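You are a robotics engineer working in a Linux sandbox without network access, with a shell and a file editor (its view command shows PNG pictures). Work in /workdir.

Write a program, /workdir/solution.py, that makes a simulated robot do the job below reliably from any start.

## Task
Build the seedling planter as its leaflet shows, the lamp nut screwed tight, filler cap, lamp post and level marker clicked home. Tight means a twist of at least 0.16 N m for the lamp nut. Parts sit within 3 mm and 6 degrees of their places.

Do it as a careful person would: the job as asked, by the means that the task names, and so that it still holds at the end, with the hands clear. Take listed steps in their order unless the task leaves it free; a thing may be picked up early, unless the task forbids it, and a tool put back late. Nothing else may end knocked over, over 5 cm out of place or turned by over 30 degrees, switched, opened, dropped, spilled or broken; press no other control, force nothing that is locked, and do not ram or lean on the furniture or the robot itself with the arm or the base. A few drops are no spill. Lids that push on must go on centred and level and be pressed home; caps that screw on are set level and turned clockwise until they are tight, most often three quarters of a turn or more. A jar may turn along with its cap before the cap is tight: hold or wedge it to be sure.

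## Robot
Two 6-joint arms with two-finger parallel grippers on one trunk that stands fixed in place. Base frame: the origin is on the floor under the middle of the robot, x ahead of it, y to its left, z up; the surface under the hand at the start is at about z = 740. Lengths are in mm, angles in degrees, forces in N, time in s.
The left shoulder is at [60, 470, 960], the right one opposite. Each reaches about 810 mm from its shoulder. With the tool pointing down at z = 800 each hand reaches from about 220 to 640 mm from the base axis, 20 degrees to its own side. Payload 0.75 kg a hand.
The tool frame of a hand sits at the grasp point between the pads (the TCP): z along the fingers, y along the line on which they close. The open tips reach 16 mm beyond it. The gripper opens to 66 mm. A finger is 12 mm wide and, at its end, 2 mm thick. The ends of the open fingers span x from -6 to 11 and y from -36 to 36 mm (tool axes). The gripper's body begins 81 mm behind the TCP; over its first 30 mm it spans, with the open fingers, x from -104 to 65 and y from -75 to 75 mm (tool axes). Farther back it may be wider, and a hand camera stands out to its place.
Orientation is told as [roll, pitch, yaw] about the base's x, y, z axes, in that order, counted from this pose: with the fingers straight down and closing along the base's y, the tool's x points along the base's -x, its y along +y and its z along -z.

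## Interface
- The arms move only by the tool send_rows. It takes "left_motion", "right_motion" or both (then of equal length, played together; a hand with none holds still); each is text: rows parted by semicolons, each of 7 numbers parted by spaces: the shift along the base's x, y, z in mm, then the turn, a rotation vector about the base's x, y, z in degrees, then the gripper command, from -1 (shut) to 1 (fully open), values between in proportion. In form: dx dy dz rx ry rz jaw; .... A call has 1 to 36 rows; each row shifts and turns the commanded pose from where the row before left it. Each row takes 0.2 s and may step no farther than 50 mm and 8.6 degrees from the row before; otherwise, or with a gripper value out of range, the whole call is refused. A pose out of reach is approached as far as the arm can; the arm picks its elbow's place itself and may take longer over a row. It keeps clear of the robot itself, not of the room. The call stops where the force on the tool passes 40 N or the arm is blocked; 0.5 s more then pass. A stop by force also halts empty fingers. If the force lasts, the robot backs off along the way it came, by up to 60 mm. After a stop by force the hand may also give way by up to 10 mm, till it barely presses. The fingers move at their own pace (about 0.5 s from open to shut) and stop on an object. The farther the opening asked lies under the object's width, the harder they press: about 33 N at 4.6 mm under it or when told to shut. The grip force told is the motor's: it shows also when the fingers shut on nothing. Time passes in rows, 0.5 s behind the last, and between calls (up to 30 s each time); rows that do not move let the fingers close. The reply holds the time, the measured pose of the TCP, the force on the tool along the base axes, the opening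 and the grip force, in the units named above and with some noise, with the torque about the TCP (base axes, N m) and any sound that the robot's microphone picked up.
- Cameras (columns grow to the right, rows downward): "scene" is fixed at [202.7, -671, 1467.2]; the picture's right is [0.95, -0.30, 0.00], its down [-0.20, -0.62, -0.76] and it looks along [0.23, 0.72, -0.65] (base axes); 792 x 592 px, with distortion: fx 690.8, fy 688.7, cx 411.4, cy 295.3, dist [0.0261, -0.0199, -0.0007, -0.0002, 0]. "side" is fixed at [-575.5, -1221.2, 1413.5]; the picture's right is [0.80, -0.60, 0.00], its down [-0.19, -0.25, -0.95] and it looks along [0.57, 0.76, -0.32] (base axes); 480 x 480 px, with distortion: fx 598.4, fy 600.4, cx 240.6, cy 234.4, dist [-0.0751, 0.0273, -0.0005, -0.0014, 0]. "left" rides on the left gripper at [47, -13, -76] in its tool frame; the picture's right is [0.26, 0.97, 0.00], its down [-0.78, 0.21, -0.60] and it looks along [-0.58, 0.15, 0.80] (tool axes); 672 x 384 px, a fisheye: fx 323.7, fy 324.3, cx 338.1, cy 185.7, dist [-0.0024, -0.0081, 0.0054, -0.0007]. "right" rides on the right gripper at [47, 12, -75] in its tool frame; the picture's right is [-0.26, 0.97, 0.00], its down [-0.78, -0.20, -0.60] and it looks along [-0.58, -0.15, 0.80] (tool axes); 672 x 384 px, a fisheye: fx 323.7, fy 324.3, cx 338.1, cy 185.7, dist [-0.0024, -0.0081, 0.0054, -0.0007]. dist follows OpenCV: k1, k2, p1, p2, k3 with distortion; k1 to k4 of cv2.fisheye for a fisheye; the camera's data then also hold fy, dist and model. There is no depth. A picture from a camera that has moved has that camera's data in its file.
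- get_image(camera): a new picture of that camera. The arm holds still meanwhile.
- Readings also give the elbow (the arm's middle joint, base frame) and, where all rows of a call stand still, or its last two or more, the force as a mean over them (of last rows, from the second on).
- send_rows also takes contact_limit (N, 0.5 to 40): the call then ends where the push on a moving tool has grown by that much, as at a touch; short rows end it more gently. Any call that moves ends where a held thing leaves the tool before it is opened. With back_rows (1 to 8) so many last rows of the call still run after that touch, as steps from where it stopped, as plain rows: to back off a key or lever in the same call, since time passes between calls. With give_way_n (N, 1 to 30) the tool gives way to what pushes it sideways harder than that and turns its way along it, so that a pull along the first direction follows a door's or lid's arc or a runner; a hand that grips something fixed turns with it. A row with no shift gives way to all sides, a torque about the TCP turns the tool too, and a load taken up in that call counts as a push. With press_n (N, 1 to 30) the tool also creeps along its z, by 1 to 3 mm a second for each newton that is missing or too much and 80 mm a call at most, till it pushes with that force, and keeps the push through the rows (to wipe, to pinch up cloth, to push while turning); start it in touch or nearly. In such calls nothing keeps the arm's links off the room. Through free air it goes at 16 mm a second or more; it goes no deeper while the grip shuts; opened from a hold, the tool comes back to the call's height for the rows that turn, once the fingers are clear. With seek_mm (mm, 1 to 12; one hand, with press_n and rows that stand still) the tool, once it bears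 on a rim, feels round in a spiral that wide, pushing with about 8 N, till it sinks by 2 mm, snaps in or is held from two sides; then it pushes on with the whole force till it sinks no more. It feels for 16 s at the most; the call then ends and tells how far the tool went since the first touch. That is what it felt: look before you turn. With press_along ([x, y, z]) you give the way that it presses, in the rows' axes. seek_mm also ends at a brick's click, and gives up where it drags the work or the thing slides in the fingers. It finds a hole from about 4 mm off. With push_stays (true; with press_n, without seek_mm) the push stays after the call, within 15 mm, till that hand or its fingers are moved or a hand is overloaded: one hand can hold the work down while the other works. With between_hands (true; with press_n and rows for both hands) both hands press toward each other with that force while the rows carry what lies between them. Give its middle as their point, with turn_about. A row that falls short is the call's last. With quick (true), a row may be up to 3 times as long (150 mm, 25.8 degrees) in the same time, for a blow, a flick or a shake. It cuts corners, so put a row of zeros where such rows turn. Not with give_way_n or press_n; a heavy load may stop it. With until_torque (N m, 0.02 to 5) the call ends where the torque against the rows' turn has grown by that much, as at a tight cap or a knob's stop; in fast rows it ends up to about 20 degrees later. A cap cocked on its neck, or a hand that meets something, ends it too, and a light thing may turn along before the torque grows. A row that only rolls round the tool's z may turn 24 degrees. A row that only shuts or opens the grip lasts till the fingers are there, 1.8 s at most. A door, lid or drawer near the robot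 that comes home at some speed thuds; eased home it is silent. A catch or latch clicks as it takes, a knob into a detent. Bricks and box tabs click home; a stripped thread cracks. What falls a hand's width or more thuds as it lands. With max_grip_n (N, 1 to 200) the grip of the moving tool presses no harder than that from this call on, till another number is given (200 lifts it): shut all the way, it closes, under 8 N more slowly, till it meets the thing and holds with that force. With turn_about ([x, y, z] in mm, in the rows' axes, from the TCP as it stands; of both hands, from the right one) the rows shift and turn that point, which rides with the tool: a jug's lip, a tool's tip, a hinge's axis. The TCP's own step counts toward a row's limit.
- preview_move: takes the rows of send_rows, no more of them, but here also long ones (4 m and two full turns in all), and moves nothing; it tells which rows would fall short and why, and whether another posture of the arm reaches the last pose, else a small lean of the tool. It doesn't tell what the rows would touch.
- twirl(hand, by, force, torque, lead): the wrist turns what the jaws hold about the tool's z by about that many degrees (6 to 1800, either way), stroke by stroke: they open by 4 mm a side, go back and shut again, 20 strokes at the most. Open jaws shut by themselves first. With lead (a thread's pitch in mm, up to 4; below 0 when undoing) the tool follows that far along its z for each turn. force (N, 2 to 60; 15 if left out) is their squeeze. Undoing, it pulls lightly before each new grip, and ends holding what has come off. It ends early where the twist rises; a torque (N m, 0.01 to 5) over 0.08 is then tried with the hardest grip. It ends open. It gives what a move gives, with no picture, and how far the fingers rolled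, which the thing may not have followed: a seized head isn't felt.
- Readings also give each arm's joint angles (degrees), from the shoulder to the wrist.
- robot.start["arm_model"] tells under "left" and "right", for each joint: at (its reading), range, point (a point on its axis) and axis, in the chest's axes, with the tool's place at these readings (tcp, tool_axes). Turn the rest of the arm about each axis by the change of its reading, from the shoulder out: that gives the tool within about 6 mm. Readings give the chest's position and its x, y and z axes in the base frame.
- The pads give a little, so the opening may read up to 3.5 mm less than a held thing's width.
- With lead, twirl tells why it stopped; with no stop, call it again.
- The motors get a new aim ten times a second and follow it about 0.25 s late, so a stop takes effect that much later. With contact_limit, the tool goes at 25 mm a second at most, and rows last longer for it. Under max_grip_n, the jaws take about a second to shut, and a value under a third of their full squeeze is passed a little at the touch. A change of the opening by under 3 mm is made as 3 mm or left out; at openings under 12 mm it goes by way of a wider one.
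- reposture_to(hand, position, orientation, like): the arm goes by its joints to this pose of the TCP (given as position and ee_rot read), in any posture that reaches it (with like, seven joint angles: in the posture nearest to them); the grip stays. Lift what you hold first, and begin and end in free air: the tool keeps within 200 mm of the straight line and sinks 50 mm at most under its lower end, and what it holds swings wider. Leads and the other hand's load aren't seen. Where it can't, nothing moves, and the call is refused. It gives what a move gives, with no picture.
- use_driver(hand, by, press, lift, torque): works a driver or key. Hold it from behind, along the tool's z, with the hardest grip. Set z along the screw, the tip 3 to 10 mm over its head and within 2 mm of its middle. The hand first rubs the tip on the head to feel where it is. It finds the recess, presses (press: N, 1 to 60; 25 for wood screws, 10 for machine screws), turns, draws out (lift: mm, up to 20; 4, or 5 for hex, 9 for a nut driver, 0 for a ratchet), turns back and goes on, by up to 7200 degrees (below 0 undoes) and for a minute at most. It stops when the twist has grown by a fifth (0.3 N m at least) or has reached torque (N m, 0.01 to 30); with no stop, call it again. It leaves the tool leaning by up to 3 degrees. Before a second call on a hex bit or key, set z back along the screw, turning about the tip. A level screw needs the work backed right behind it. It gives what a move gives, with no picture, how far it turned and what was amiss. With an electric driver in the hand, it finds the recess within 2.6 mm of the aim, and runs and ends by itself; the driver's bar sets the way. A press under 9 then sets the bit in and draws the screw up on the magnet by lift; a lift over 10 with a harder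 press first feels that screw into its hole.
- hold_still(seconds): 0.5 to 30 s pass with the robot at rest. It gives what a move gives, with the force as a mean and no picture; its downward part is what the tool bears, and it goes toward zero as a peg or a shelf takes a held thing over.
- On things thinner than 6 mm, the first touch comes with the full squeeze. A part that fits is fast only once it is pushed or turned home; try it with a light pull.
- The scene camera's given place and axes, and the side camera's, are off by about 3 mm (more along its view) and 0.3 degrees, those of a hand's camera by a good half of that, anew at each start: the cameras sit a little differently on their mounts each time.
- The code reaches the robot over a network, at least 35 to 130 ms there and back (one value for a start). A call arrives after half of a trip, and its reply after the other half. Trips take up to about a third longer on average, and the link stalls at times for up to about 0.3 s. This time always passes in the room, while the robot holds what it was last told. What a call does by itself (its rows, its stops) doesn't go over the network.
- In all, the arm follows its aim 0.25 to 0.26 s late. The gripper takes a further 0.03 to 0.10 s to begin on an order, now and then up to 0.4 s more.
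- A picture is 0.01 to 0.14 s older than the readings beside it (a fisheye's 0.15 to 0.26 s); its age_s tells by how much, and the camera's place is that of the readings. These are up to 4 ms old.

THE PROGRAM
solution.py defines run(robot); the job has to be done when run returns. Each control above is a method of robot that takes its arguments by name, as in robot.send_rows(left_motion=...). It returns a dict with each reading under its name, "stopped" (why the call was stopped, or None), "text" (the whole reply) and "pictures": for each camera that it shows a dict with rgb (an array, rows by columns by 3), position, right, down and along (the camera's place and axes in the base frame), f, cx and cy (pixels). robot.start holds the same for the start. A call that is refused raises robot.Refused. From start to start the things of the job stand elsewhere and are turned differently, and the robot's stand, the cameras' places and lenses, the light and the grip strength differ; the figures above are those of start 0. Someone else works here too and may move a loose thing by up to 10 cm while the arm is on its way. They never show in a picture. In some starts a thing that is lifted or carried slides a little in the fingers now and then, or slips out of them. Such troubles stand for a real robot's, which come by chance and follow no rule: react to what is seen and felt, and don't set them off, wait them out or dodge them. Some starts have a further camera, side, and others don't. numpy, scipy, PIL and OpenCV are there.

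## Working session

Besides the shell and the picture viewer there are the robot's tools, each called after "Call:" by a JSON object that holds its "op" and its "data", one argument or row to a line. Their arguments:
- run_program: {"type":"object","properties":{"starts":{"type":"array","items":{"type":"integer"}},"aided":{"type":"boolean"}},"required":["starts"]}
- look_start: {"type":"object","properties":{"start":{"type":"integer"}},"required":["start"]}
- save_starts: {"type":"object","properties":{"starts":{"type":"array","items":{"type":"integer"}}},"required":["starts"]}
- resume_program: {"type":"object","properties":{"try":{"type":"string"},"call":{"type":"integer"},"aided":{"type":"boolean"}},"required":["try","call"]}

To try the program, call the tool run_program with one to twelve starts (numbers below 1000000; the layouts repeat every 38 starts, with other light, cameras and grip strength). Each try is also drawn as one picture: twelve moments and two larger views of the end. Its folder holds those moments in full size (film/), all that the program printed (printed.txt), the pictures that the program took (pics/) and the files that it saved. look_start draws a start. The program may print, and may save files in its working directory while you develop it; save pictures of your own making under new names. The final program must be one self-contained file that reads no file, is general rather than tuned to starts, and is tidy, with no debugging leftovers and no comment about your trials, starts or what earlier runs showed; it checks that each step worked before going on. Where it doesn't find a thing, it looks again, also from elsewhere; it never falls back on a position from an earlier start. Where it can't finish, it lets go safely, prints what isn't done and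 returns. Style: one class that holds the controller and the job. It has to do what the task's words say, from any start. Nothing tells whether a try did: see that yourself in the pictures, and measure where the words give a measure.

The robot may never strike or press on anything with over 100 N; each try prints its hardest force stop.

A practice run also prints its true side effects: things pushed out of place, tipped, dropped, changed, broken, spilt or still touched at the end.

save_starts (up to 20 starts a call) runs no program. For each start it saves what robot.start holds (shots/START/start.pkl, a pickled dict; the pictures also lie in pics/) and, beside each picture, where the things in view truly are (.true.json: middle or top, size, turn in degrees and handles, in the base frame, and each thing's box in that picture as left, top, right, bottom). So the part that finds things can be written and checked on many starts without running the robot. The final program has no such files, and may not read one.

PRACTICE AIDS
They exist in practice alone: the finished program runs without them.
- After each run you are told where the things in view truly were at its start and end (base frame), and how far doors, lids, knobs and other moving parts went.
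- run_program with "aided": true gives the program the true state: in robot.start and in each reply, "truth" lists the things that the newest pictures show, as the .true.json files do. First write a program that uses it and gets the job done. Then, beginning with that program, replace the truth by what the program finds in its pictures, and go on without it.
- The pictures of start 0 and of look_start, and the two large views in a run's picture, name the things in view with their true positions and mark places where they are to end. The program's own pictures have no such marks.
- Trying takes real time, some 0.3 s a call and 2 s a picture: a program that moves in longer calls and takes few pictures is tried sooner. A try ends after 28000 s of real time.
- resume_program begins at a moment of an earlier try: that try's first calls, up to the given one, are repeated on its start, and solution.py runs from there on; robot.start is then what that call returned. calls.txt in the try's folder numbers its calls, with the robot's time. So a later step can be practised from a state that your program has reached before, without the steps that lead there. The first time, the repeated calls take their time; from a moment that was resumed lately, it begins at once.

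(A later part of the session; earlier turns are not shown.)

```bash
cd /workdir; cat src/4_class.py
```

```text
class Trouble(Exception):
    """A step did not work."""


class Builder:
    """The controller and the job."""

    def __init__(self, robot):
        self.robot = robot
        self.x, self.P = np.zeros(0), np.zeros((0, 0))
        self.hands = [self.new_hand(name) for name in MOUNTS]
        self.things = [self.new_thing(name, kind) for name, kind in KINDS.items() for _ in range(kind.count)]
        self.prior, self.fixtures, self.scenery = self.P.copy(), list(SURROUNDINGS), []
        self.floor, self.snaps, self.workplace, self.jostled = 960, 0, None, False
        self.read(robot.start)
        for hand in self.hands:
            self.reckon_aim(hand)
            hand.looked = hand.q

    def new_hand(self, name):
        """An arm's state. Its errors are: joint offsets, their sag under weight, the base's shift, and a local rest."""
        start = self.robot.start
        points = np.add(start['arm_model'][name]['point'], start['chest position'])
        errors = np.r_[np.array([0.6, 0.7, 0.7, 3, 2.5, 3]) * DEGREE, np.array([0, 0.06, 0.06, 0.3, 0.3, 0]) * DEGREE,
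                       7, 5, 4, LOCAL_ERROR]
        return Bag(name=name, shoulder=np.r_[points[0, :2], points[1, 2]], slot=self.new_states(errors),
                   mount=MOUNTS[name], tables=[], opening=66.0, held=None, holds=[], out=True, stopped=None, astray=0,
                   side=np.zeros(6), lag=np.r_[-300 * COMPLIANCE, FRICTION, np.zeros(13)],
                   lag_doubt=np.diag(np.r_[120 * COMPLIANCE, 0.3 * FRICTION, LOCAL_LAG, np.zeros(7)] ** 2))

    def new_thing(self, name, kind):
        """A thing's state. It is at base in its parent's frame; on the table it has no parent, and one of its rests.

        Seen is the score of its fit in the last picture, or 0, and sightings count the plain views that have borne it out.
        Hints are the places where something like it has shown while it was missing.
        """
        return Bag(name=name, kind=kind, model=kind.model, slot=self.new_states(np.zeros(6)), parent=None, base=None,
                   rest=STANDING, known=False, vanished=False, lost=False, seen=0, sightings=0, hints=[], done=False, number=None)

    def all(self, name):
        return [thing for thing in self.things if thing.name == name]

    def the(self, name):
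        return self.all(name)[0]

    # ------------------------------------------------------------ driving

    def read(self, reply):
        self.snaps += 'snap' in (reply.get('heard') or '')
        for hand in self.hands:
            R = Rotation.from_euler('xyz', reply[hand.name + '_ee_rot'], degrees=True).as_matrix() * [-1, 1, -1]
            hand.q = backward(hand.shoulder, frame(reply[hand.name + '_position'], R))
            hand.gap = reply[hand.name + '_finger_gap']
            hand.twist = -R[:, 2] @ reply[hand.name + '_ft_torque']

    def lag_terms(self, hand, q, side):
        """What the joints trail their aims by, term by term: the arm's weight, friction, a local rest, and the load."""
        tool, points, axes = forward(hand.shoulder, q)
        load = COMPLIANCE * torques(points, axes, tool[:3, 3], UP)
        return np.c_[np.diag(weight_on_joints(hand.shoulder, q)), np.diag(side), np.eye(6), load, np.zeros((6, 6))]

    def aim_for(self, hand, q, side):
        return q + self.lag_terms(hand, q, side) @ hand.lag

    def reckon_aim(self, hand):
        """Takes the commanded pose from the readings, as is needed whenever the robot itself has set it."""
        hand.aim = forward(hand.shoulder, self.aim_for(hand, hand.q, np.zeros(6)))[0]
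        hand.lag_doubt[19:] = hand.lag_doubt[:, 19:] = 0
        hand.lag_doubt[19:, 19:] = np.diag(np.repeat([7, 0.8 * DEGREE], 3) ** 2)

    def note_load(self, hand, weight):
        hand.lag[18] = weight
        hand.lag_doubt[18] = hand.lag_doubt[:, 18] = 0
        hand.lag_doubt[18, 18] = (weight / 2) ** 2

    def learn_lag(self, hand, moved, way):
        """Refines the lag's terms, and the commanded pose, by where the moved joints have come to rest."""
        kept = np.ones(25)
        kept[12:18] = math.exp(-way / 0.3 - 0.02)
        hand.lag *= kept
        hand.lag_doubt *= np.outer(kept, kept)
        hand.lag_doubt[6:18, 6:18] += np.diag(np.r_[0.06 * FRICTION, LOCAL_LAG] ** 2) * (1 - kept[12] ** 2)
        tool, points, axes = forward(hand.shoulder, hand.q)
        by_pose = np.linalg.inv(np.c_[np.cross(axes, tool[:3, 3] - points), axes @ tool[:3, :3]].T)[moved]
        H = np.c_[self.lag_terms(hand, hand.q, hand.side)[moved, :19], -by_pose]
        noise = by_pose @ np.diag(np.repeat([0.2, 0.15 * DEGREE], 3) ** 2) @ by_pose.T + np.eye(len(H)) * (0.02 * DEGREE) ** 2
        surprise = (backward(hand.shoulder, hand.aim) - self.aim_for(hand, hand.q, hand.side))[moved]
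        spread = H @ hand.lag_doubt @ H.T + noise
        # A joint that rests far from where it should has stuck or met something, and counts for little.
        spread += np.diag(np.maximum(surprise ** 2 - 6 * spread.diagonal(), 0))
        gain = hand.lag_doubt @ H.T @ np.linalg.inv(spread)
        hand.lag += gain @ surprise
        hand.lag_doubt -= gain @ H @ hand.lag_doubt
        hand.aim = frame(hand.lag[19:22]) @ hand.aim @ frame(R=turn(hand.lag[22:]))
        hand.lag[19:] = 0

    def send(self, hand, aims, row_turn=8.5, **options):
        """Sends the commanded pose through these joint angles. Returns whether all rows ran."""
        rows = []
        for aim in aims:
            goal = forward(hand.shoulder, aim)[0]
            step = np.r_[goal[:3, 3] - hand.aim[:3, 3], hand.aim[:3, :3] @ difference(hand.aim, goal)[3:] / DEGREE]
            n = int(max(norm(step[:3]) / 49, norm(step[3:]) / row_turn)) + 1
            rows += [' '.join('%.4f' % v for v in (*step / n, hand.opening / 33 - 1))] * n
            hand.aim = goal
        for i in range(0, len(rows), 36):
            try:
                reply = self.robot.send_rows(**{hand.name + '_motion': ';'.join(rows[i:i + 36])}, **options)
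            except self.robot.Refused as refusal:
                self.reckon_aim(hand)
                raise Trouble('a move of the %s hand was refused (%s)' % (hand.name, refusal))
            self.read(reply)
            hand.stopped = reply['stopped']
            whole = not reply['stopped'] and 'out of reach' not in reply['text']
            if not whole:
                self.reckon_aim(hand)
            if hand.held:
                self.check_hold(hand)
            if not whole:
                return False
        return True

    def check_hold(self, hand):
        """Notes by the fingers' gap that the held thing has slipped out, or has slid down and hangs by its thinner top."""
        thing, top = hand.held, hand.held.model.parts[-1]
        pinched = apply(inverse(thing.base @ nudge(self.x[thing.slot])), PINCH)[2]
        if hand.gap < 2:
            hand.held = None
            self.note_load(hand, 0)
            self.lose(thing)
            raise Trouble('the %s slipped out' % thing.name)
        if hand.gap < top.hi[0] - top.lo[0] and pinched < top.lo[2]:
            slide = frame((pinched - (top.lo[2] + top.hi[2]) / 2) * UP)
            self.put(thing, hand, thing.base @ nudge(self.x[thing.slot]) @ slide, [3, 0.3, 3, 0.5, 1.5, 10])
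            hand.holds = []
            raise Trouble('the %s has slid down in the fingers' % thing.name)

    def drive(self, hand, path, free=True):
        """Moves along a path of joint angles, a row each, with each joint's aim ahead of it by its lag."""
        start, at, aims = hand.q, hand.q, []
        for q in path:
            moves = abs(q - at) > 0.025 * DEGREE
            side = np.where(moves, np.sign(q - at), hand.side)
            if not aims and (side != hand.side).any():
                aims.append(self.aim_for(hand, at, side))
            hand.side, at = side, np.where(moves, q, at)
            aims.append(self.aim_for(hand, at, side))
        whole = self.send(hand, aims + aims[-1:])
        off = norm(difference(*(forward(hand.shoulder, q)[0] for q in (hand.q, at)))[:3])
        if free and len(path) > 7:
            # Where one long move after another ends far off, the commanded pose is not what it is taken to be.
            hand.astray = hand.astray + 1 if off > 9 else 0
            if hand.astray > 1:
                self.reckon_aim(hand)
        if free and (hand.stopped or off > 35):
            raise Trouble('the %s hand was held up' % hand.name)
        if whole and free and (at != start).any():
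            self.learn_lag(hand, at != start, norm(at - start))
        return whole

    def glide(self, hand, goal, step=12.0, free=True):
        """Moves the tool straight to a true pose, step mm a row, and slower at the end."""
        start = self.pose(hand)
        way = difference(start, goal)
        n = int(max(norm(way[:3]), 150 * norm(way[3:])) / step) + 1
        shares = np.r_[np.arange(1, n) / n, 1 - 0.3 / n, 1] if n > 1 else [1]
        return self.drive(hand, [self.joints(hand, start @ nudge(way * share)) for share in shares], free)

    def settle(self, hand, goal, point, tolerance):
        """Brings the tool to a true pose until its point is within tolerance, sideways, of its place or rests on something."""
        for attempt in range(4):
            here = self.pose(hand)
            miss = apply(goal, point) - apply(here, point)
            near = norm(miss * [1, 1, 0.3]) < tolerance and norm(difference(here, goal)[3:]) < (0.3 + tolerance) * DEGREE
            if near or attempt and miss[2] < -7:
                break
            self.glide(hand, goal)

    def weigh(self, hand, force):
        """Aims the joints at the middle of their friction, and beyond it so that the tool bears down with that force."""
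        tool, points, axes = forward(hand.shoulder, hand.q)
        hand.side = np.zeros(6)
        self.send(hand, [self.aim_for(hand, hand.q, hand.side) + COMPLIANCE * torques(points, axes, tool[:3, 3], -force * UP)])

    def roll(self, hand, angle, **options):
        """Rolls the tool to that angle of its last joint; the aims of the other joints stay."""
        aim = backward(hand.shoulder, hand.aim)
        aims = np.linspace(aim, np.r_[aim[:5], angle], int(abs(angle - aim[5]) / (20 * DEGREE)) + 2)
        self.send(hand, [*aims[1:], aims[-1]], 24, **options)

    def grip(self, hand, opening, squeeze=200):
        hand.opening = opening
        self.send(hand, [backward(hand.shoulder, hand.aim)] * 3, max_grip_n=squeeze)

    # ------------------------------------------------------------ where things are

    def new_states(self, spreads):
        n = len(self.x)
        self.x, self.P = np.r_[self.x, 0 * spreads], block_diag(self.P, np.diag(spreads ** 2))
        return slice(n, len(self.x))

    def locate(self, node):
        """The true pose of a hand or thing, and how the filter's states nudge it in the base frame."""
        if node is None:
            return np.eye(4), np.zeros((6, len(self.x)))
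        x = self.x[node.slot]
        if hasattr(node, 'shoulder'):
            sag = weight_on_joints(node.shoulder, node.q)
            T, points, axes = forward(self.shoulder(node), node.q + x[:6] + sag * x[6:12])
            T, twists = T @ nudge(x[15:]), np.c_[np.cross(points, axes), axes].T
            J = np.zeros((6, len(self.x)))
            J[:, node.slot] = np.c_[twists, twists * sag, np.eye(6, 3), adjoint(T)]
        else:
            T, J = self.locate(node.parent)
            T = T @ node.base @ nudge(x)
            J[:, node.slot] += adjoint(T)
        return T, J

    def pose(self, node):
        return self.locate(node)[0]

    def shoulder(self, hand):
        """Where an arm's shoulder truly is."""
        return hand.shoulder + self.x[hand.slot][12:15]

    def joints(self, hand, tool):
        """The readings at which the tool truly has this pose."""
        x = self.x[hand.slot]
        q = backward(self.shoulder(hand), tool @ inverse(nudge(x[15:]))) - x[:6]
        return q - weight_on_joints(hand.shoulder, q) * x[6:12]

    def put(self, thing, parent, base, spreads, rest=STANDING):
        """Notes that a thing is at base in its parent's frame, to within spreads (mm, degrees)."""
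        thing.parent, thing.base, thing.rest, thing.known = parent, base, rest, True
        thing.model = model_of(thing, rest) if parent is None else thing.kind.model
        self.x[thing.slot] = self.P[thing.slot] = self.P[:, thing.slot] = 0
        self.loosen(thing, spreads)

    def supports(self, thing):
        """The large parts on the table that a lost small one may have come to rest on, and how high above the table."""
        levels = {'trough': 66.5 if self.the('deck').done else 6, 'deck': 10.5, 'head': 18.3}
        return [(other, levels[other.name]) for other in self.things
                if other.name in levels and other.known and not other.parent and thing.lost and thing.model.size < 60]

    def ground(self, thing, place):
        """How high above the table a thing would rest at a place."""
        for other, level in self.supports(thing):
            bodies = [part for part in other.model.parts if part.colour]
            if distance(bodies, apply(inverse(self.pose(other)), [np.r_[place[:2, 3], TABLE + 9]]))[0] < 0:
                return level
        return 0

    def put_on_table(self, thing, pose, rest, shift, yaw, leaning=False):
        """Notes that a thing rests below pose, to within a shift and a yaw. Above the table it may always be leaning."""
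        place = pose @ inverse(rest)
        level, turns = self.ground(thing, place), thing.kind.fold < 24 or lean_of(rest) > 1
        self.put(thing, None, upright(*place[:2, 3], TABLE + level, yaw_of(place)) @ rest,
                 [shift, shift, *((4, 8, 8) if level or leaning else (0.3, 0.1, 0.1)), yaw * turns], rest)

    def lose(self, thing):
        """Notes that a thing has gone from where it was put, and may have fallen over."""
        thing.lost = True
        self.put_on_table(thing, self.pose(thing), thing.kind.parked, 20, 0)
        thing.known = False

    def loosen(self, thing, spreads):
        """Adds doubt to a thing's pose: in its upright axes, but for a held thing in the tool's, about the pinch."""
        about = inverse(thing.base) @ frame(PINCH) if hasattr(thing.parent, 'shoulder') else inverse(thing.rest)
        A = adjoint(about) * np.array(spreads) * [1, 1, 1, DEGREE, DEGREE, DEGREE]
        self.P[thing.slot, thing.slot] += A @ A.T

    def relative(self, hand, thing):
        """A thing's pose in a hand camera's frame, and how the filter's states nudge it."""
        (tool, by_hand), (T, by_thing) = self.locate(hand), self.locate(thing)
        return inverse(tool @ hand.mount) @ T, adjoint(inverse(T)) @ (by_thing - by_hand)

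    def absorb(self, hand, thing, found):
        """Updates the filter with a fit."""
        centred = adjoint(frame(thing.model.middle))
        floor = centred @ np.diag(FIT_ERROR ** 2) @ centred.T
        prior = self.x
        for _ in range(3):
            pose, J = self.relative(hand, thing)
            gain = self.P @ J.T @ np.linalg.inv(np.eye(6) + found.weights @ (J @ self.P @ J.T + floor))
            self.x = prior + gain @ (found.pull + found.weights @ (difference(pose, found.pose) + J @ (self.x - prior)))
        self.P = self.P - gain @ found.weights @ J @ self.P
        self.P = (self.P + self.P.T) / 2
        thing.seen = found.score

    # ------------------------------------------------------------ looking

    def photograph(self, hand):
        data = self.robot.get_image(camera=hand.name)['pictures'][hand.name]
        pic = picture(data, hand.mount, hand.gap)
        usual = np.median(hand.tables, 0) if hand.tables else np.array([4.8, -0.27, 0.03])
        table = table_colour(pic, usual, (0.05, 0.06) if hand.tables else (0.5, 0.1))
        if table is not None:
            hand.tables.append(table)
            usual = np.r_[table[0], np.median(hand.tables, 0)[1:]]
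        develop(pic, usual)
        return pic

    def match(self, pic, hand, thing, farthest=np.inf):
        """Fits a thing's model to a picture, from where the filter expects it."""
        pose, J = self.relative(hand, thing)
        middle = apply(pose, thing.model.middle)
        if norm(middle) > 520 + thing.model.size or middle[2] < -thing.model.size:
            return None
        others = []
        for other in self.things:
            if other.known and other is not thing:
                place = self.relative(hand, other)[0]
                there = apply(place, other.model.middle)
                if norm(unit(there) - unit(middle)) < other.model.size / norm(there) + thing.model.size / norm(middle):
                    others.append((other.model, place))
        return fit(pic, thing.model, pose, J @ self.P @ J.T, others, farthest)

    def refit(self, pic, hand, thing, spreads, bases):
        """Fits a thing where it should be, or else wherever it is plainly seen within spreads of one of the bases."""
        found = max((self.match(pic, hand, thing, farthest) for farthest in (4, np.inf)), key=lambda f: f.score if f else 0)
        best = found, thing.base, self.P.copy()
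        score, hits = (found.score, found.support * found.count) if found else (0, 0)
        self.loosen(thing, spreads)
        for base in bases:
            if score > thing.kind.sure + (0.15 if base is bases[0] else -0.1):
                break
            thing.base = base
            found = self.match(pic, hand, thing)
            if found:
                if (found.score > max(0.9 * thing.kind.sure, score + 0.15) and found.contrast > 0.3 * thing.kind.sure
                        and found.support * found.count > max(15, 1.15 * hits)):
                    best = found, thing.base, self.P
                score, hits = max(score, found.score), max(hits, found.support * found.count)
        found, thing.base, self.P = best
        if found and found.score > 0.15 + 0.3 * thing.kind.sure:
            self.absorb(hand, thing, found)

    def follow_held(self, pic, hand, thing):
        """A held thing is where it was in an earlier picture that shows it at the same pixels; else it is fitted anew.

        It may have slid down in the fingers, and the long post may have swung between them.
        """
        now = grain(pic)
        for before, base in hand.holds:
            if unmoved(before, now):
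                self.put(thing, hand, base, [0.3, 0.2, 0.4, 0.3, 0.5, 0.3])
                thing.seen = 1
                return
        self.loosen(thing, [1, 0.2, 1.5, 0.4, 1.5, 0.4])
        if thing.name == 'post':
            self.follow_swing(pic, hand, thing)
            return self.refit(pic, hand, thing, [4, 0.5, 5, 1, 8, 1], [swung(thing.base, a) for a in (0, 20, -20, 40, -40)])
        self.refit(pic, hand, thing, [2.5, 0.5, 2.5, 1, 3, 1], [frame(-4 * self.pose(hand)[2, :3]) @ thing.base])
        if thing.seen:
            shown = silhouette(pic, thing.model, self.relative(hand, thing)[0]) & pic.free
            hand.holds.append((now * shown[..., None], thing.base @ nudge(self.x[thing.slot])))

    def follow_swing(self, pic, hand, thing):
        """A degree counts at a long thing's foot, so of many small swings the one is taken that fits most of its edges."""
        base, hits = thing.base, {}
        for swing in np.arange(-9, 9.1, 1.5):
            thing.base = swung(base, swing)
            found = self.match(pic, hand, thing)
            hits[swing] = (found.hits if found and found.hits > 0.45 * len(found.edges.P) else 0) - abs(swing)
        thing.base = swung(base, max(hits, key=hits.get))

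    def follow_lying(self, pic, hand, thing, wanted):
        """Fits a thing on the table; one that ought to show well and doesn't is no longer known.

        A weak or partial fit may lie in a wrong place, so it counts only where the thing is closely known already.
        """
        self.loosen(thing, [0.3, 0.3, 0.02, 0.01, 0.01, 0.1])
        found, sure = self.match(pic, hand, thing), thing.kind.sure
        if found is None:
            return
        plain_view = found.share > 0.8 and not wanted
        if found.score > (sure - 0.15 if plain_view else 0.25 + 0.35 * sure):
            if wanted or found.doubt < 20 or found.share > 0.6 and found.score > sure + 0.1:
                self.absorb(hand, thing, found)
                thing.sightings += plain_view and found.score > sure
        elif found.score < 0.5 * sure and found.share > 0.5 or plain_view and not thing.sightings:
            if norm(found.pose[:3, 3]) < 380:
                thing.known, thing.vanished = False, True

    def look(self, hand, *wanted):
        """Takes a picture, follows the wanted things and those on the table, and seeks the missing ones.

        Returns whether all wanted things were seen.
        """
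        pic = self.photograph(hand)
        local = slice(hand.slot.stop - 6, hand.slot.stop)
        kept = math.exp(-norm(hand.q - hand.looked) / 0.5 - 0.02)
        hand.looked = hand.q
        self.x[local] *= kept
        self.P[local] *= kept
        self.P[:, local] *= kept
        self.P[local, local] += np.diag(LOCAL_ERROR ** 2) * (1 - kept ** 2)
        for thing in self.things:
            thing.seen = 0
        for thing in wanted:
            if thing is hand.held:
                self.follow_held(pic, hand, thing)
            elif thing.parent:
                self.refit(pic, hand, thing, [3, 3, 5, 6, 6, 3 * (thing.kind.fold < 24)], [thing.base])
            elif thing.known:
                self.follow_lying(pic, hand, thing, True)
        for thing in sorted(self.things, key=lambda thing: thing.kind.count):
            if thing.known and not thing.parent and all(thing is not other for other in wanted):
                self.follow_lying(pic, hand, thing, False)
        # The best fits are taken first: they set the arm's errors right, and explain what others might be mistaken for.
        missing = [(thing, len(thing.hints)) for thing in self.things if not thing.known]
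        for margin in (0.25, 0):
            for thing, hints_before in missing:
                if not thing.known and (margin or len(thing.hints) > hints_before):
                    self.discover(pic, hand, thing, thing.kind.sure + margin)
        return all(thing.seen for thing in wanted)

    def discover(self, pic, hand, thing, least):
        """Seeks a thing where it last was, and among the pixels that no known thing explains; if lost, on large parts too.

        The foot of any black part may pass for the nut, so the nut gives way to a part that is found in its place.
        """
        nut, places = self.the('nut'), [] if thing.base is None else [(self.pose(thing), thing.rest)]
        covers = [(other, silhouette(pic, other.model, self.relative(hand, other)[0]))
                  for other in self.things + self.scenery if other.known and other is not nut]
        for support, level in [(None, 0), *self.supports(thing)]:
            unknown = pic.free.copy()
            for other, cover in covers:
                if not support or other.name not in (support.name, 'deck'):
                    unknown &= ~cover
            for rest in [STANDING, *thing.kind.rests * thing.lost]:
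                fold, model = 1 if lean_of(rest) > 1 else thing.kind.fold, model_of(thing, rest)
                yaws = [0] if fold == 24 else np.arange(0, 360 / fold, 22.5 if model.size < 60 else 6 if thing.lost else 12)
                rests = [upright(0, 0, TABLE + level, yaw) @ rest for yaw in yaws]
                places += [(guess, rest) for guess in guesses(pic, self.pose(hand) @ hand.mount, model, rests, unknown)
                           if self.ground(thing, guess @ inverse(rest)) == level]
        self.try_places(pic, hand, thing, places, least)
        if thing.known and thing is not nut and nut.known and not nut.parent:
            nut.known = norm(difference(self.pose(nut), self.pose(thing))[:3]) > 20

    def try_places(self, pic, hand, thing, places, least, share=0.6):
        """Fits a thing from each of these (pose, rest) on the table; takes the best with at least that score and share seen.

        An outline may fit in several ways, such as end for end; a way that meets far more edges rules out the others.
        """
        last, fits = (None if thing.base is None else self.pose(thing), thing.rest, thing.model), []
        for (pose, rest), leaning in itertools.product(places, range(1 + thing.lost)):
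            self.put_on_table(thing, pose, rest, 8, 8, leaning)
            found = self.match(pic, hand, thing)
            if found and found.score > thing.kind.sure - 0.3:
                if thing.name == 'head' and thing.lost and lamps_on_top(pic, found.pose):
                    continue
                found.score -= 0.1 * leaning
                found.middle, found.start = apply(found.pose, thing.model.middle), (pose, rest, 20, 15, leaning)
                fits.append(found)
        fits.sort(key=lambda found: 0.15 * (lean_of(found.start[1]) > 1) - found.score)
        thing.known, self.x[thing.slot], (thing.base, thing.rest, thing.model) = False, 0, last
        thing.hints += [apply(self.pose(hand) @ hand.mount, found.middle) for found in fits[::-1]]
        for found in fits:
            rival = max(other.hits for other in fits if norm(other.middle - found.middle) < thing.model.size / 2)
            if found.score > least and found.share > share and found.count > 20 and found.hits > 0.75 * rival:
                self.put_on_table(thing, *found.start)
                thing.sightings, thing.hints = 0, []
                return self.absorb(hand, thing, found)
```

```bash
cd /workdir; cat src/5_plan.py
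```

```text
    # ------------------------------------------------------------ planning

    def obstacles(self, *but):
        """All that stands about, but for these things."""
        poses = [(t, self.pose(t)) for t in self.things if t.base is not None]
        strip = obstacle(STRIP, upright(0, min([-435] + [pose[1, 3] for _, pose in poses])))
        return [*self.fixtures, strip, *(obstacle(t.model, pose) for t, pose in poses if all(t is not b for b in but))]

    def clearance(self, balls, obstacles):
        """The least distance from these balls (base frame) to the obstacles, up to 30 mm."""
        P, radius, least = balls[:, :3], balls[:, 3], 30.0
        for model, to_model, middle in obstacles:
            near = norm(P - middle) - radius < model.size + least
            if near.any():
                least = min(least, (distance(model.solids, apply(to_model, P[near])) - radius[near]).min())
        return least

    def room(self, hand, tool, balls, obstacles):
        """How clear of the table and the obstacles the forearm and these balls (tool's frame) are."""
        points = forward(hand.shoulder, backward(hand.shoulder, tool))[1]
        balls = np.vstack([np.c_[apply(tool, balls[:, :3]), balls[:, 3]],
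                           np.c_[np.linspace(points[2], points[3], 7), np.full(7, 45)]])
        return min(self.clearance(balls, obstacles), (balls[:, 2] - balls[:, 3]).min() - TABLE)

    def strain(self, hand, *tools):
        """A cost for how near to its limits the arm is at these poses of the tool."""
        worst = 0
        for tool in tools:
            q = backward(self.shoulder(hand), tool) - self.x[hand.slot][:6]
            if (q < LIMITS[0]).any() or (q > LIMITS[1]).any():
                return np.inf
            q = q / DEGREE
            excess = np.array([(q[1] - 58) / 10, (-42 - q[2]) / 18, abs(q[3]) / 70, (32 - q[4]) / 15, (q[4] - 102) / 5,
                               (abs(q[5]) - 150) / 20]).clip(0)
            worst = max(worst, excess @ excess)
        return worst

    def grip_room(self, hand, tool, width, picking, obstacles):
        """How clear the hand is where it picks up or lets go a thing of that width, and on its way from there."""
        opening = min(width + (PICK_SPARE if picking else PLACE_SPARE), 66)
        balls = hand_balls(opening)
        balls[:, 3] -= 6 * (balls[:, 2] > 0)
        least = self.room(hand, tool, balls, obstacles)
        if least >= 1:
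            wide = hand_balls(66 if picking else opening)
            least = min(least, self.room(hand, backed(tool, HOVER / 2), balls, obstacles),
                        *(self.room(hand, lifted(backed(tool, HOVER), rise), wide, obstacles) for rise in (0, 45, 90)))
        return least

    def plan(self, thing, start, goal, how, ignored=None):
        """The best way to carry a thing from start to goal: its cost, the hand, the grasp and the thing's spin at the goal."""
        obstacles, lifts, options = self.obstacles(thing, ignored), lifting(thing, start, how), []
        grips, turns = (thing.kind.waist, [0]) if how is FLAT else (thing.kind.grips, range(0, 360, 360 // thing.kind.fold))
        for hand, (rank, (point, yaws, width)), tilt in itertools.product(self.hands, enumerate(grips), how.tilts):
            picks, places = {}, {}
            for yaw in yaws:
                tool, *later = (pose @ grasp(point, yaw, tilt, how.pinch) for pose in [start] + lifts)
                picks[yaw] = self.strain(hand, tool, backed(tool, HOVER), *later) + awkwardness(tool) / 3
            for yaw in np.unique(np.add.outer(yaws, turns) % 360):
                tool = goal @ grasp(point, yaw, tilt, how.pinch)
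                places[yaw] = self.strain(hand, tool, lifted(tool, how.entry + STAGE)) + awkwardness(tool)
            for yaw, spin in itertools.product(yaws, turns):
                cost = picks[yaw] + places[(yaw + spin) % 360] + rank
                if cost < np.inf:
                    options.append((cost + abs(wrap(yaw_of(goal) + spin - yaw_of(start))) / 600,
                                    hand, point, width, tilt, yaw, spin))
        best, rooms = Bag(cost=np.inf), {}
        for cost, hand, point, width, tilt, yaw, spin in sorted(options, key=lambda option: option[0]):
            if cost > best.cost:
                break
            for picking, pose, angle in ((True, start, yaw), (False, lifted(goal, thing.kind.drop), (yaw + spin) % 360)):
                key = picking, hand.name, point, width, tilt, angle
                if key not in rooms:
                    rooms[key] = self.grip_room(hand, pose @ grasp(point, angle, tilt, how.pinch), width, picking, obstacles)
                cost += np.inf if rooms[key] < 1 else (max(8 - rooms[key], 0) / 4) ** 2
            if cost < best.cost:
                best = Bag(cost=cost, hand=hand, grasp=grasp(point, yaw, tilt, how.pinch), spin=upright(0, 0, 0, spin),
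                           width=width, how=how)
        return best

    def easiest_shift(self, thing, ignored=None):
        """The least that it costs to lift a thing and set it down again, and by which of the shifts."""
        for how in SHIFTS:
            cost = self.plan(thing, self.pose(thing), self.pose(thing), how, ignored).cost
            if cost < np.inf:
                break
        return cost, how

    def free_seats(self, thing, rest, yaws, kept_clear=()):
        """Poses on the table, well apart from each other and from all else, for a thing to be set down at; the near first."""
        start, obstacles, given = self.pose(thing), self.obstacles(thing) + list(kept_clear), []
        for spot in sorted(PARKING_SPOTS, key=lambda spot: norm(spot - start[:2, 3]) + spot[0]):
            if all(norm(spot - other) > 45 for other in given):
                for seat in (upright(*spot, yaw=yaw) @ rest for yaw in yaws):
                    if self.clearance(points_of(thing.model, seat, 10), obstacles) >= 30:
                        given.append(spot)
                        yield seat

    def raised(self, hand, tool, height):
        """The tool's pose lifted to at least that height, and drawn in as far as the arm's reach asks."""
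        tool = lifted(tool, max(height - tool[2, 3], 0))
        inward = unit((hand.shoulder - tool[:3, 3]) * [1, 1, 0])
        for _ in range(40 * (height > 0)):
            q = backward(self.shoulder(hand), tool) / DEGREE
            if q[2] > -58 and q[4] < 118:
                break
            tool = frame(6 * inward) @ tool
        return tool

    def travel(self, hand, goal):
        """Takes the tool to a true pose, no higher than is needed to pass over what stands between."""
        for other in self.hands:
            if other is not hand and other.out:
                self.rest(other)
        hand.out = True
        start, obstacles, shoulder = self.pose(hand), self.obstacles(hand.held), self.shoulder(hand)
        balls = hand_balls(max(hand.opening, hand.gap))
        if hand.held:
            balls = np.vstack([balls, points_of(hand.held.model, inverse(start) @ self.pose(hand.held))])
        ends = [(tool[:3, 3], self.room(hand, tool, balls, obstacles)) for tool in (start, goal)]

        def lack(q):
            """By how much the hand has too little room; right above the ends it needs hardly more than it has there."""
            tool = forward(shoulder, q)[0]
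            need = min(22, *(room - 1 + norm((tool[:3, 3] - end) * [0.5, 0.5, 0.1]) for end, room in ends))
            return max(need - self.room(hand, tool, balls, obstacles), 0)

        best, heights = Bag(cost=np.inf, lack=np.inf), [0, *np.arange(min(start[2, 3], goal[2, 3]) + 25, 1130, 25)]
        for pair in [*zip(heights, heights), *itertools.permutations(heights[::2], 2)]:
            over = [self.raised(hand, tool, height) for tool, height in zip((start, goal), pair)]
            cost = (over[0][2, 3] + over[1][2, 3]) / 100
            if cost > best.cost or pair[0] != pair[1] and best.lack < 6:
                continue
            up, down = ([backward(shoulder, tool) for tool in straight(*leg)] for leg in ((start, over[0]), (over[1], goal)))
            across = np.linspace(up[-1], down[0], int(abs(down[0] - up[-1]) @ [35, 35, 25, 10, 12, 8]) + 2)
            path = np.vstack([up, across, down])
            beyond = abs(path - path.clip(*LIMITS))
            if (beyond < beyond[[0, -1]].max(0) + OVERRUN).all():
                lacks = [max(map(lack, leg)) for leg in (up, across, down)]
                if cost + sum(lacks) < best.cost:
                    best = Bag(cost=cost + sum(lacks), lack=max(lacks), path=path)
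        if best.lack > 15:
            raise Trouble('no free way for the %s hand' % hand.name)
        errors = np.linspace(hand.q - best.path[0], self.joints(hand, goal) - best.path[-1], len(best.path))
        self.drive(hand, paced(hand.shoulder, best.path + errors))

    def rest(self, hand):
        """Takes a hand out of the other's way."""
        others_out = [other.out for other in self.hands]
        for other in self.hands:
            other.out = False
        self.travel(hand, frame(hand.shoulder * [1, 0.9, 0] + [230, 0, 990]) @ pointing(0, 0))
        for other, out in zip(self.hands, others_out):
            other.out = out and other is not hand

    def view(self, hand, point, distance=300, avoid=()):
        """Takes a hand to where its camera sees a point well, from another side than the directions in avoid."""
        obstacles, balls, here, options = self.obstacles(hand.held), hand_balls(66), hand.q, []
        for yaw, tilt, far in itertools.product(range(-180, 180, 20), (-15, 0, 15, 30), (1, 1.2, 1.45)):
            tool = pointing(yaw, tilt)
            sight = tool[:3, :3] @ unit(np.array([-0.42 if hand.held is None else -0.25, 0, 1]))
            tool[:3, 3] = point - far * distance * sight - tool[:3, :3] @ hand.mount[:3, 3]
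            cost = self.strain(hand, tool)
            if cost < np.inf:
                cost += 4 * (far - 1) + norm(backward(hand.shoulder, tool) - here) / 2 + (tilt / 40) ** 2
                options.append((cost + sum(4 * math.exp(-(norm(sight - s) / 0.35) ** 2) for s in avoid), tool, sight))
        for _, tool, sight in sorted(options, key=lambda option: option[0]):
            if self.room(hand, tool, balls, obstacles) > 25 + 40 * bool(hand.held) and tool[2, 3] > self.floor:
                self.travel(hand, tool)
                return sight
        return None
```

```bash
cd /workdir; sed -n 1,280p src/6_job.py
```

```text
    # ------------------------------------------------------------ handling

    def find(self, thing, first=None):
        """Looks for a thing where it last was, then all over the table, and closely wherever something like it shows.

        Once work has begun it may have been knocked over.
        """
        views = [] if thing.base is None else [(self.pose(thing)[:2, 3], far) for far in (250, 300, 330)]
        kin = [self.pose(t)[:2, 3] for t in self.all(thing.name) if t.base is not None] or [WORKPLACES[0][:2, 3]]
        views += [(spot, 280) for spot in SEARCH_SPOTS[norm(SEARCH_SPOTS - np.mean(kin, 0)).argsort()]]
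        sights, followed = [], []
        while views:
            spot, far = views.pop(0)
            hand = min(self.hands, key=lambda h: norm(h.shoulder[:2] - spot) - 80 * h.out)
            hand, first = first or hand, None
            hand.opening = 66
            sights.append(self.view(hand, np.r_[spot, TABLE + 20], far, [s for s in sights[-2:] if s is not None]))
            if sights[-1] is not None and self.look(hand, thing):
                return
            thing.lost = self.workplace is not None
            explained = followed + [apply(self.pose(t), t.model.middle) for t in self.things if t.known and not t.parent]
            hints = [hint for hint in thing.hints if all(norm(hint - place) > 25 for place in explained)]
            if hints and len(followed) < 6:
                followed.append(hints[-1])
                views[:0] = [(hints[-1][:2], far + thing.model.size) for far in (170, 200)]
        raise Trouble('the %s is not to be found' % thing.name)

    def find_missing(self, *things):
        for thing in things:
            if not thing.known:
                self.find(thing)

    def pick(self, thing, way):
        """Grips a thing by a planned way, aiming anew from just above it."""
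        hand, planned, rest = way.hand, self.pose(thing), thing.rest
        hand.opening = 66
        self.travel(hand, backed(planned @ way.grasp, HOVER))
        for _ in range(3):
            if not self.look(hand, thing):
                self.lose(thing)
                raise Trouble('the %s is not where it was' % thing.name)
            shift = difference(planned, self.pose(thing))
            if norm(shift[:3]) > 20 or norm(shift[3:]) > 15 * DEGREE or thing.rest is not rest:
                raise Trouble('the %s has been moved' % thing.name)
            above = backed(self.pose(thing) @ way.grasp, HOVER)
            if norm(difference(self.pose(hand), above)[:2]) < 6:
                break
            self.glide(hand, above)
        tool = self.pose(thing) @ way.grasp
        hand.opening = min(way.width + PICK_SPARE, 66)
        self.glide(hand, backed(tool, 22))
        self.glide(hand, backed(tool, 3), 8)
        self.settle(hand, tool, PINCH, 0.9)
        base = inverse(self.pose(hand)) @ self.pose(thing)
        self.grip(hand, 0, thing.kind.squeeze)
        if abs(hand.gap - way.width + 1.5) > 4:
            self.let_go(hand, way.width + PICK_SPARE)
            self.lose(thing)
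            raise Trouble('the %s was missed' % thing.name)
        base[1, 3] -= apply(base @ way.grasp, PINCH)[1]
        self.put(thing, hand, base, [1, 0.5, 1, 0.8, 1, 1.2])
        hand.held, hand.holds = thing, []

    def take(self, thing, way):
        """Grips a thing, lifts it clear, and sees how it sits in the fingers."""
        hand = way.hand
        self.pick(thing, way)
        self.note_load(hand, thing.model.size / 200)
        for tool in [pose @ inverse(thing.base) for pose in lifting(thing, self.pose(thing), way.how)]:
            self.glide(hand, tool, free=False)
        self.look(hand, thing)

    def let_go(self, hand, opening):
        """Opens the fingers and draws them back."""
        hand.held = None
        self.note_load(hand, 0)
        self.grip(hand, min(opening, 66))
        self.glide(hand, backed(self.pose(hand), 45), 14, free=False)

    def tool_for(self, hand, parent, seat, rise):
        """The tool's pose that holds its thing at a seat in the parent's frame, but higher by rise."""
        held = hand.held
        return self.pose(parent) @ lifted(seat, rise) @ inverse(held.base @ nudge(self.x[held.slot]))

    def miss(self, thing, parent, seat):
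        """Where a thing is from its seat."""
        return difference(self.pose(parent) @ seat, self.pose(thing))

    def set_down(self, hand, seat, rest):
        """Sets the held thing down at a free seat on the table, where it has that rest."""
        thing = hand.held
        self.travel(hand, self.tool_for(hand, None, seat, 20))
        self.look(hand, thing)
        self.glide(hand, self.tool_for(hand, None, seat, -1.5), 7, free=False)
        self.put_on_table(thing, self.pose(thing), rest, 2, 3)
        self.let_go(hand, hand.gap + PICK_SPARE)

    def park(self, thing, kept_clear, onward=None):
        """Moves a thing to a free seat, if need be one from which it is easily taken to its onward fitting."""
        start = self.pose(thing)
        least, how = self.easiest_shift(thing)
        yaws = yaw_of(start) + np.arange(0, 360 // thing.kind.fold, 45 if thing.model.size > 60 else 360)
        for seat in itertools.islice(self.free_seats(thing, thing.kind.parked, yaws, kept_clear), 60 * (least < np.inf)):
            if onward is None or self.plan(thing, seat, self.goal(onward), onward).cost < EASY:
                way = self.plan(thing, start, seat, how)
                if way.cost < least + 3:
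                    self.take(thing, way)
                    self.set_down(way.hand, seat @ way.spin, thing.kind.parked)
                    return True
        return False

    def lay_anew(self, thing):
        """Moves a fallen thing to where it is easily stood up; as it lies, unless upside down. Returns whether it went."""
        start, rest = self.pose(thing), ON_EDGE if thing.rest is UPSIDE_DOWN else thing.rest
        least = self.plan(thing, start, start, FLAT).cost if lean_of(rest) > 45 else np.inf
        for seat in itertools.islice(self.free_seats(thing, rest, range(0, 360, 45)), 160 * (least < np.inf)):
            way = self.plan(thing, start, seat, FLAT)
            if way.cost < least + 3:
                if self.plan(thing, seat, seat @ inverse(rest) @ thing.kind.parked, SHIFTS[0]).cost < EASY:
                    self.take(thing, way)
                    self.set_down(way.hand, seat, rest)
                    return True
        return False

    def free_hand(self, hand):
        """Sets down what a hand holds."""
        thing = hand.held
        if thing.name == 'trough':
            self.put_on_table(thing, self.pose(thing), STANDING, 8, 5)
            return self.let_go(hand, 30)
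        obstacles, as_held = self.obstacles(thing), frame(R=self.pose(thing)[:3, :3])
        for rest in (thing.kind.parked, lifted(as_held, -apply(as_held, thing.model.P)[:, 2].min())):
            options = []
            for seat in itertools.islice(self.free_seats(thing, rest, range(0, 360, 30)), 300):
                tool = self.tool_for(hand, None, seat, 0)
                options.append((self.strain(hand, tool, lifted(tool, 40)) + awkwardness(tool) + len(options) / 200, tool, seat))
            for cost, tool, seat in sorted(options, key=lambda option: option[0]):
                if cost < np.inf and self.grip_room(hand, tool, hand.gap, True, obstacles) > 2:
                    return self.set_down(hand, seat, thing.kind.parked)
        raise Trouble('no place to set the %s down' % thing.name)

    # ------------------------------------------------------------ the trough

    def survey(self):
        """Finds the cameras' mounts and the parts, from scratch."""
        self.x, self.P = 0 * self.x, self.prior.copy()
        for thing in self.things:
            thing.known, thing.vanished, thing.base = False, False, None
        for hand in self.hands:
            hand.mount = fit_mount(self.photograph(hand), hand.mount, hand.gap)
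            self.look(hand)
        for hand, spots in zip(self.hands[::-1], SURVEY[::-1]):
            for spot in spots:
                if self.view(hand, np.r_[spot, TABLE + 20]) is not None:
                    self.look(hand)
        if self.the('trough').vanished:
            raise Trouble('the pictures do not agree on where the trough is')

    def find_all(self):
        """Seeks the parts not yet seen, and notes what is to be kept clear of: the post's holder, and the leaflet.

        The leaflet stands behind the trough; where its edges are not made out, the room behind the trough is avoided.
        """
        self.find_missing(*self.things)
        leaflet, behind = self.new_thing('leaflet', LEAFLET), self.pose(self.the('trough'))[:3, 3] + [160, 0, 0]
        hand, sights = self.hands[0], []
        while len(sights) < 3 and not leaflet.known:
            sights.append(self.view(hand, behind - [130, 0, 0], 300, [s for s in sights if s is not None]))
            self.try_places(self.photograph(hand), hand, leaflet,
                            [(frame(behind + [x, y, 0]) @ LEAFLET_SLOPE, LEAFLET_SLOPE)
                             for x in (-15, 15) for y in range(-90, 91, 30)], LEAFLET.sure, 0.4)
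        self.scenery.append(leaflet)
        self.fixtures.append(obstacle(leaflet.model, self.pose(leaflet) if leaflet.known else frame(behind) @ LEAFLET_SLOPE))
        self.fixtures.append(obstacle(shape(HOLDER), self.pose(self.the('post'))))
        self.floor, self.workplace = 0, max(WORKPLACES, key=lambda pose: min(self.trough_room(pose), 20))

    def trough_room(self, pose):
        """How clear of the large parts the trough would be at a pose."""
        P = self.the('trough').model.P
        P = apply(pose, P[P[:, 2] > 55][::3] * [1, 1, 0.2])
        return self.clearance(np.c_[P, 0 * P[:, 0]], self.obstacles(*[t for t in self.things if t.name not in ('deck', 'head')]))

    def trough_route(self, start, point, target):
        """The roomiest way to tow a point of the trough to a target."""
        first, last = apply(start, point)[:2], target[:2]
        share, routes = np.linspace(0, 1, int(norm(last - first) / 12) + 3)[1:, None], []
        for bow in (0, -0.06, 0.06, -0.12, 0.12, -0.18, 0.18):
            aside = 4 * bow * share * (1 - share) * (last - first)[::-1] * [-1, 1]
            route = towed(start, point, first + share * (last - first) + aside)
            routes.append((sum(min(self.trough_room(T) - 14, 0) for T in route) - abs(bow), route))
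        return max(routes, key=lambda entry: entry[0])[1]

    def clear_way(self, route):
        """Sets aside the small parts that the trough would meet on a route, and the nut if the post would stand by it."""
        for thing in self.things:
            corridor = [obstacle(self.the('trough').model, T) for T in route]
            if thing.name == 'nut':
                corridor.append(obstacle(ELBOW_ROOM, route[-1] @ upright(*SOCKET, 0)))
            foot = np.r_[self.pose(thing)[:2, 3], TABLE + 3, thing.model.hi[0]]
            if thing.model.size < 60 and not thing.parent and self.clearance(foot[None], corridor) < 18:
                if not thing.known:
                    self.find(thing)
                    raise Trouble('the %s has been moved' % thing.name)
                self.park(thing, corridor)

    def tow(self, grip, route):
        """Pinches the trough's wall and draws it along a route; the wrist follows its swing. Returns whether a hand could."""
        trough, best, (point, yaws, width) = self.the('trough'), Bag(cost=np.inf), grip
        if norm(difference(route[0], self.pose(trough))[:3]) > 10:
            raise Trouble('the trough has been moved')
        obstacles = self.obstacles(trough)
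        for hand, yaw, tilt in itertools.product(self.hands, yaws, TILTS[:11]):
            held = grasp(point, yaw, tilt)
            tools = [backed(route[0] @ held, HOVER)] + [T @ held for T in route[::4] + route[-1:]]
            cost = self.strain(hand, *tools) + (tilt / 25) ** 2
            if cost < best.cost and min(self.room(hand, tool, hand_balls(25), obstacles) for tool in tools) > 8:
                best = Bag(cost=cost, hand=hand, grasp=held, width=width)
        if best.cost == np.inf:
            return False
        hand = best.hand
        self.pick(trough, best)
        tools = [self.tool_for(hand, None, T, 0) for T in route]
        self.drive(hand, paced(hand.shoulder, np.array([self.joints(hand, tool) for tool in tools]), 25), free=False)
        blocked = hand.stopped
        if not blocked:
            self.drive(hand, [2 * self.joints(hand, tools[-1]) - hand.q], free=False)
        self.put_on_table(trough, self.pose(trough), STANDING, 8, 5)
        self.let_go(hand, 30)
        self.find(trough, hand)
        if blocked:
            raise Trouble('the trough is held up')
        return True

    def fetch_trough(self, tolerance=12):
        """Tows the trough, end by end, to where both arms reach all of it.

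        From far off it goes in shorter stretches, or by its side at first.
        """
        trough = self.the('trough')
        *ends, side = trough.kind.grips
        for _ in range(9):
            self.find_missing(trough)
            start = self.pose(trough)
            tows = []
            for grip in ends:
                here, target = tows[-1][1][-1] if tows else start, apply(self.workplace, grip[0])
                if norm(apply(here, grip[0]) - target) > tolerance:
                    tows.append((grip, self.trough_route(here, grip[0], target)))
            if not tows:
                return
            self.clear_way([start] + [T for _, route in tows for T in route])
            grip, route = tows[0]
            if not any(self.tow(grip, route[:len(route) // parts + 2]) for parts in (1, 2, 4)):
                nearer = apply(start, side[0]) + 80 * unit(self.workplace[:3, 3] - start[:3, 3])
                route = self.trough_route(start, side[0], nearer)
                self.clear_way(route)
                if not self.tow(side, route):
                    raise Trouble('no way to tow the trough')

    # ------------------------------------------------------------ fitting parts

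    def goal(self, how):
        return self.pose(self.the(how.parent)) @ how.seat

    def guides(self, parent):
        """A parent, and the large parts that are fitted to it and so show where it is."""
        return [parent] + [t for t in self.things if t.parent is parent and t.done and t.model.size > 100]

    def aim_held(self, hand, parent):
        """Looks at the held thing, which may have slid in the fingers, and at what it is to go into."""
        self.look(hand, hand.held, *self.guides(parent))
        if not any(guide.seen for guide in self.guides(parent)):
            raise Trouble('the %s is not seen' % parent.name)

    def bear(self, hand, stages):
        """Moves the held thing through stages of (true pose, force at its foot, rows); the joints' give makes the force."""
        held, path, q = hand.held, [], hand.q
        in_tool = held.base @ nudge(self.x[held.slot])
        for pose, force, rows in stages:
            goal = self.joints(hand, pose @ inverse(in_tool))
```

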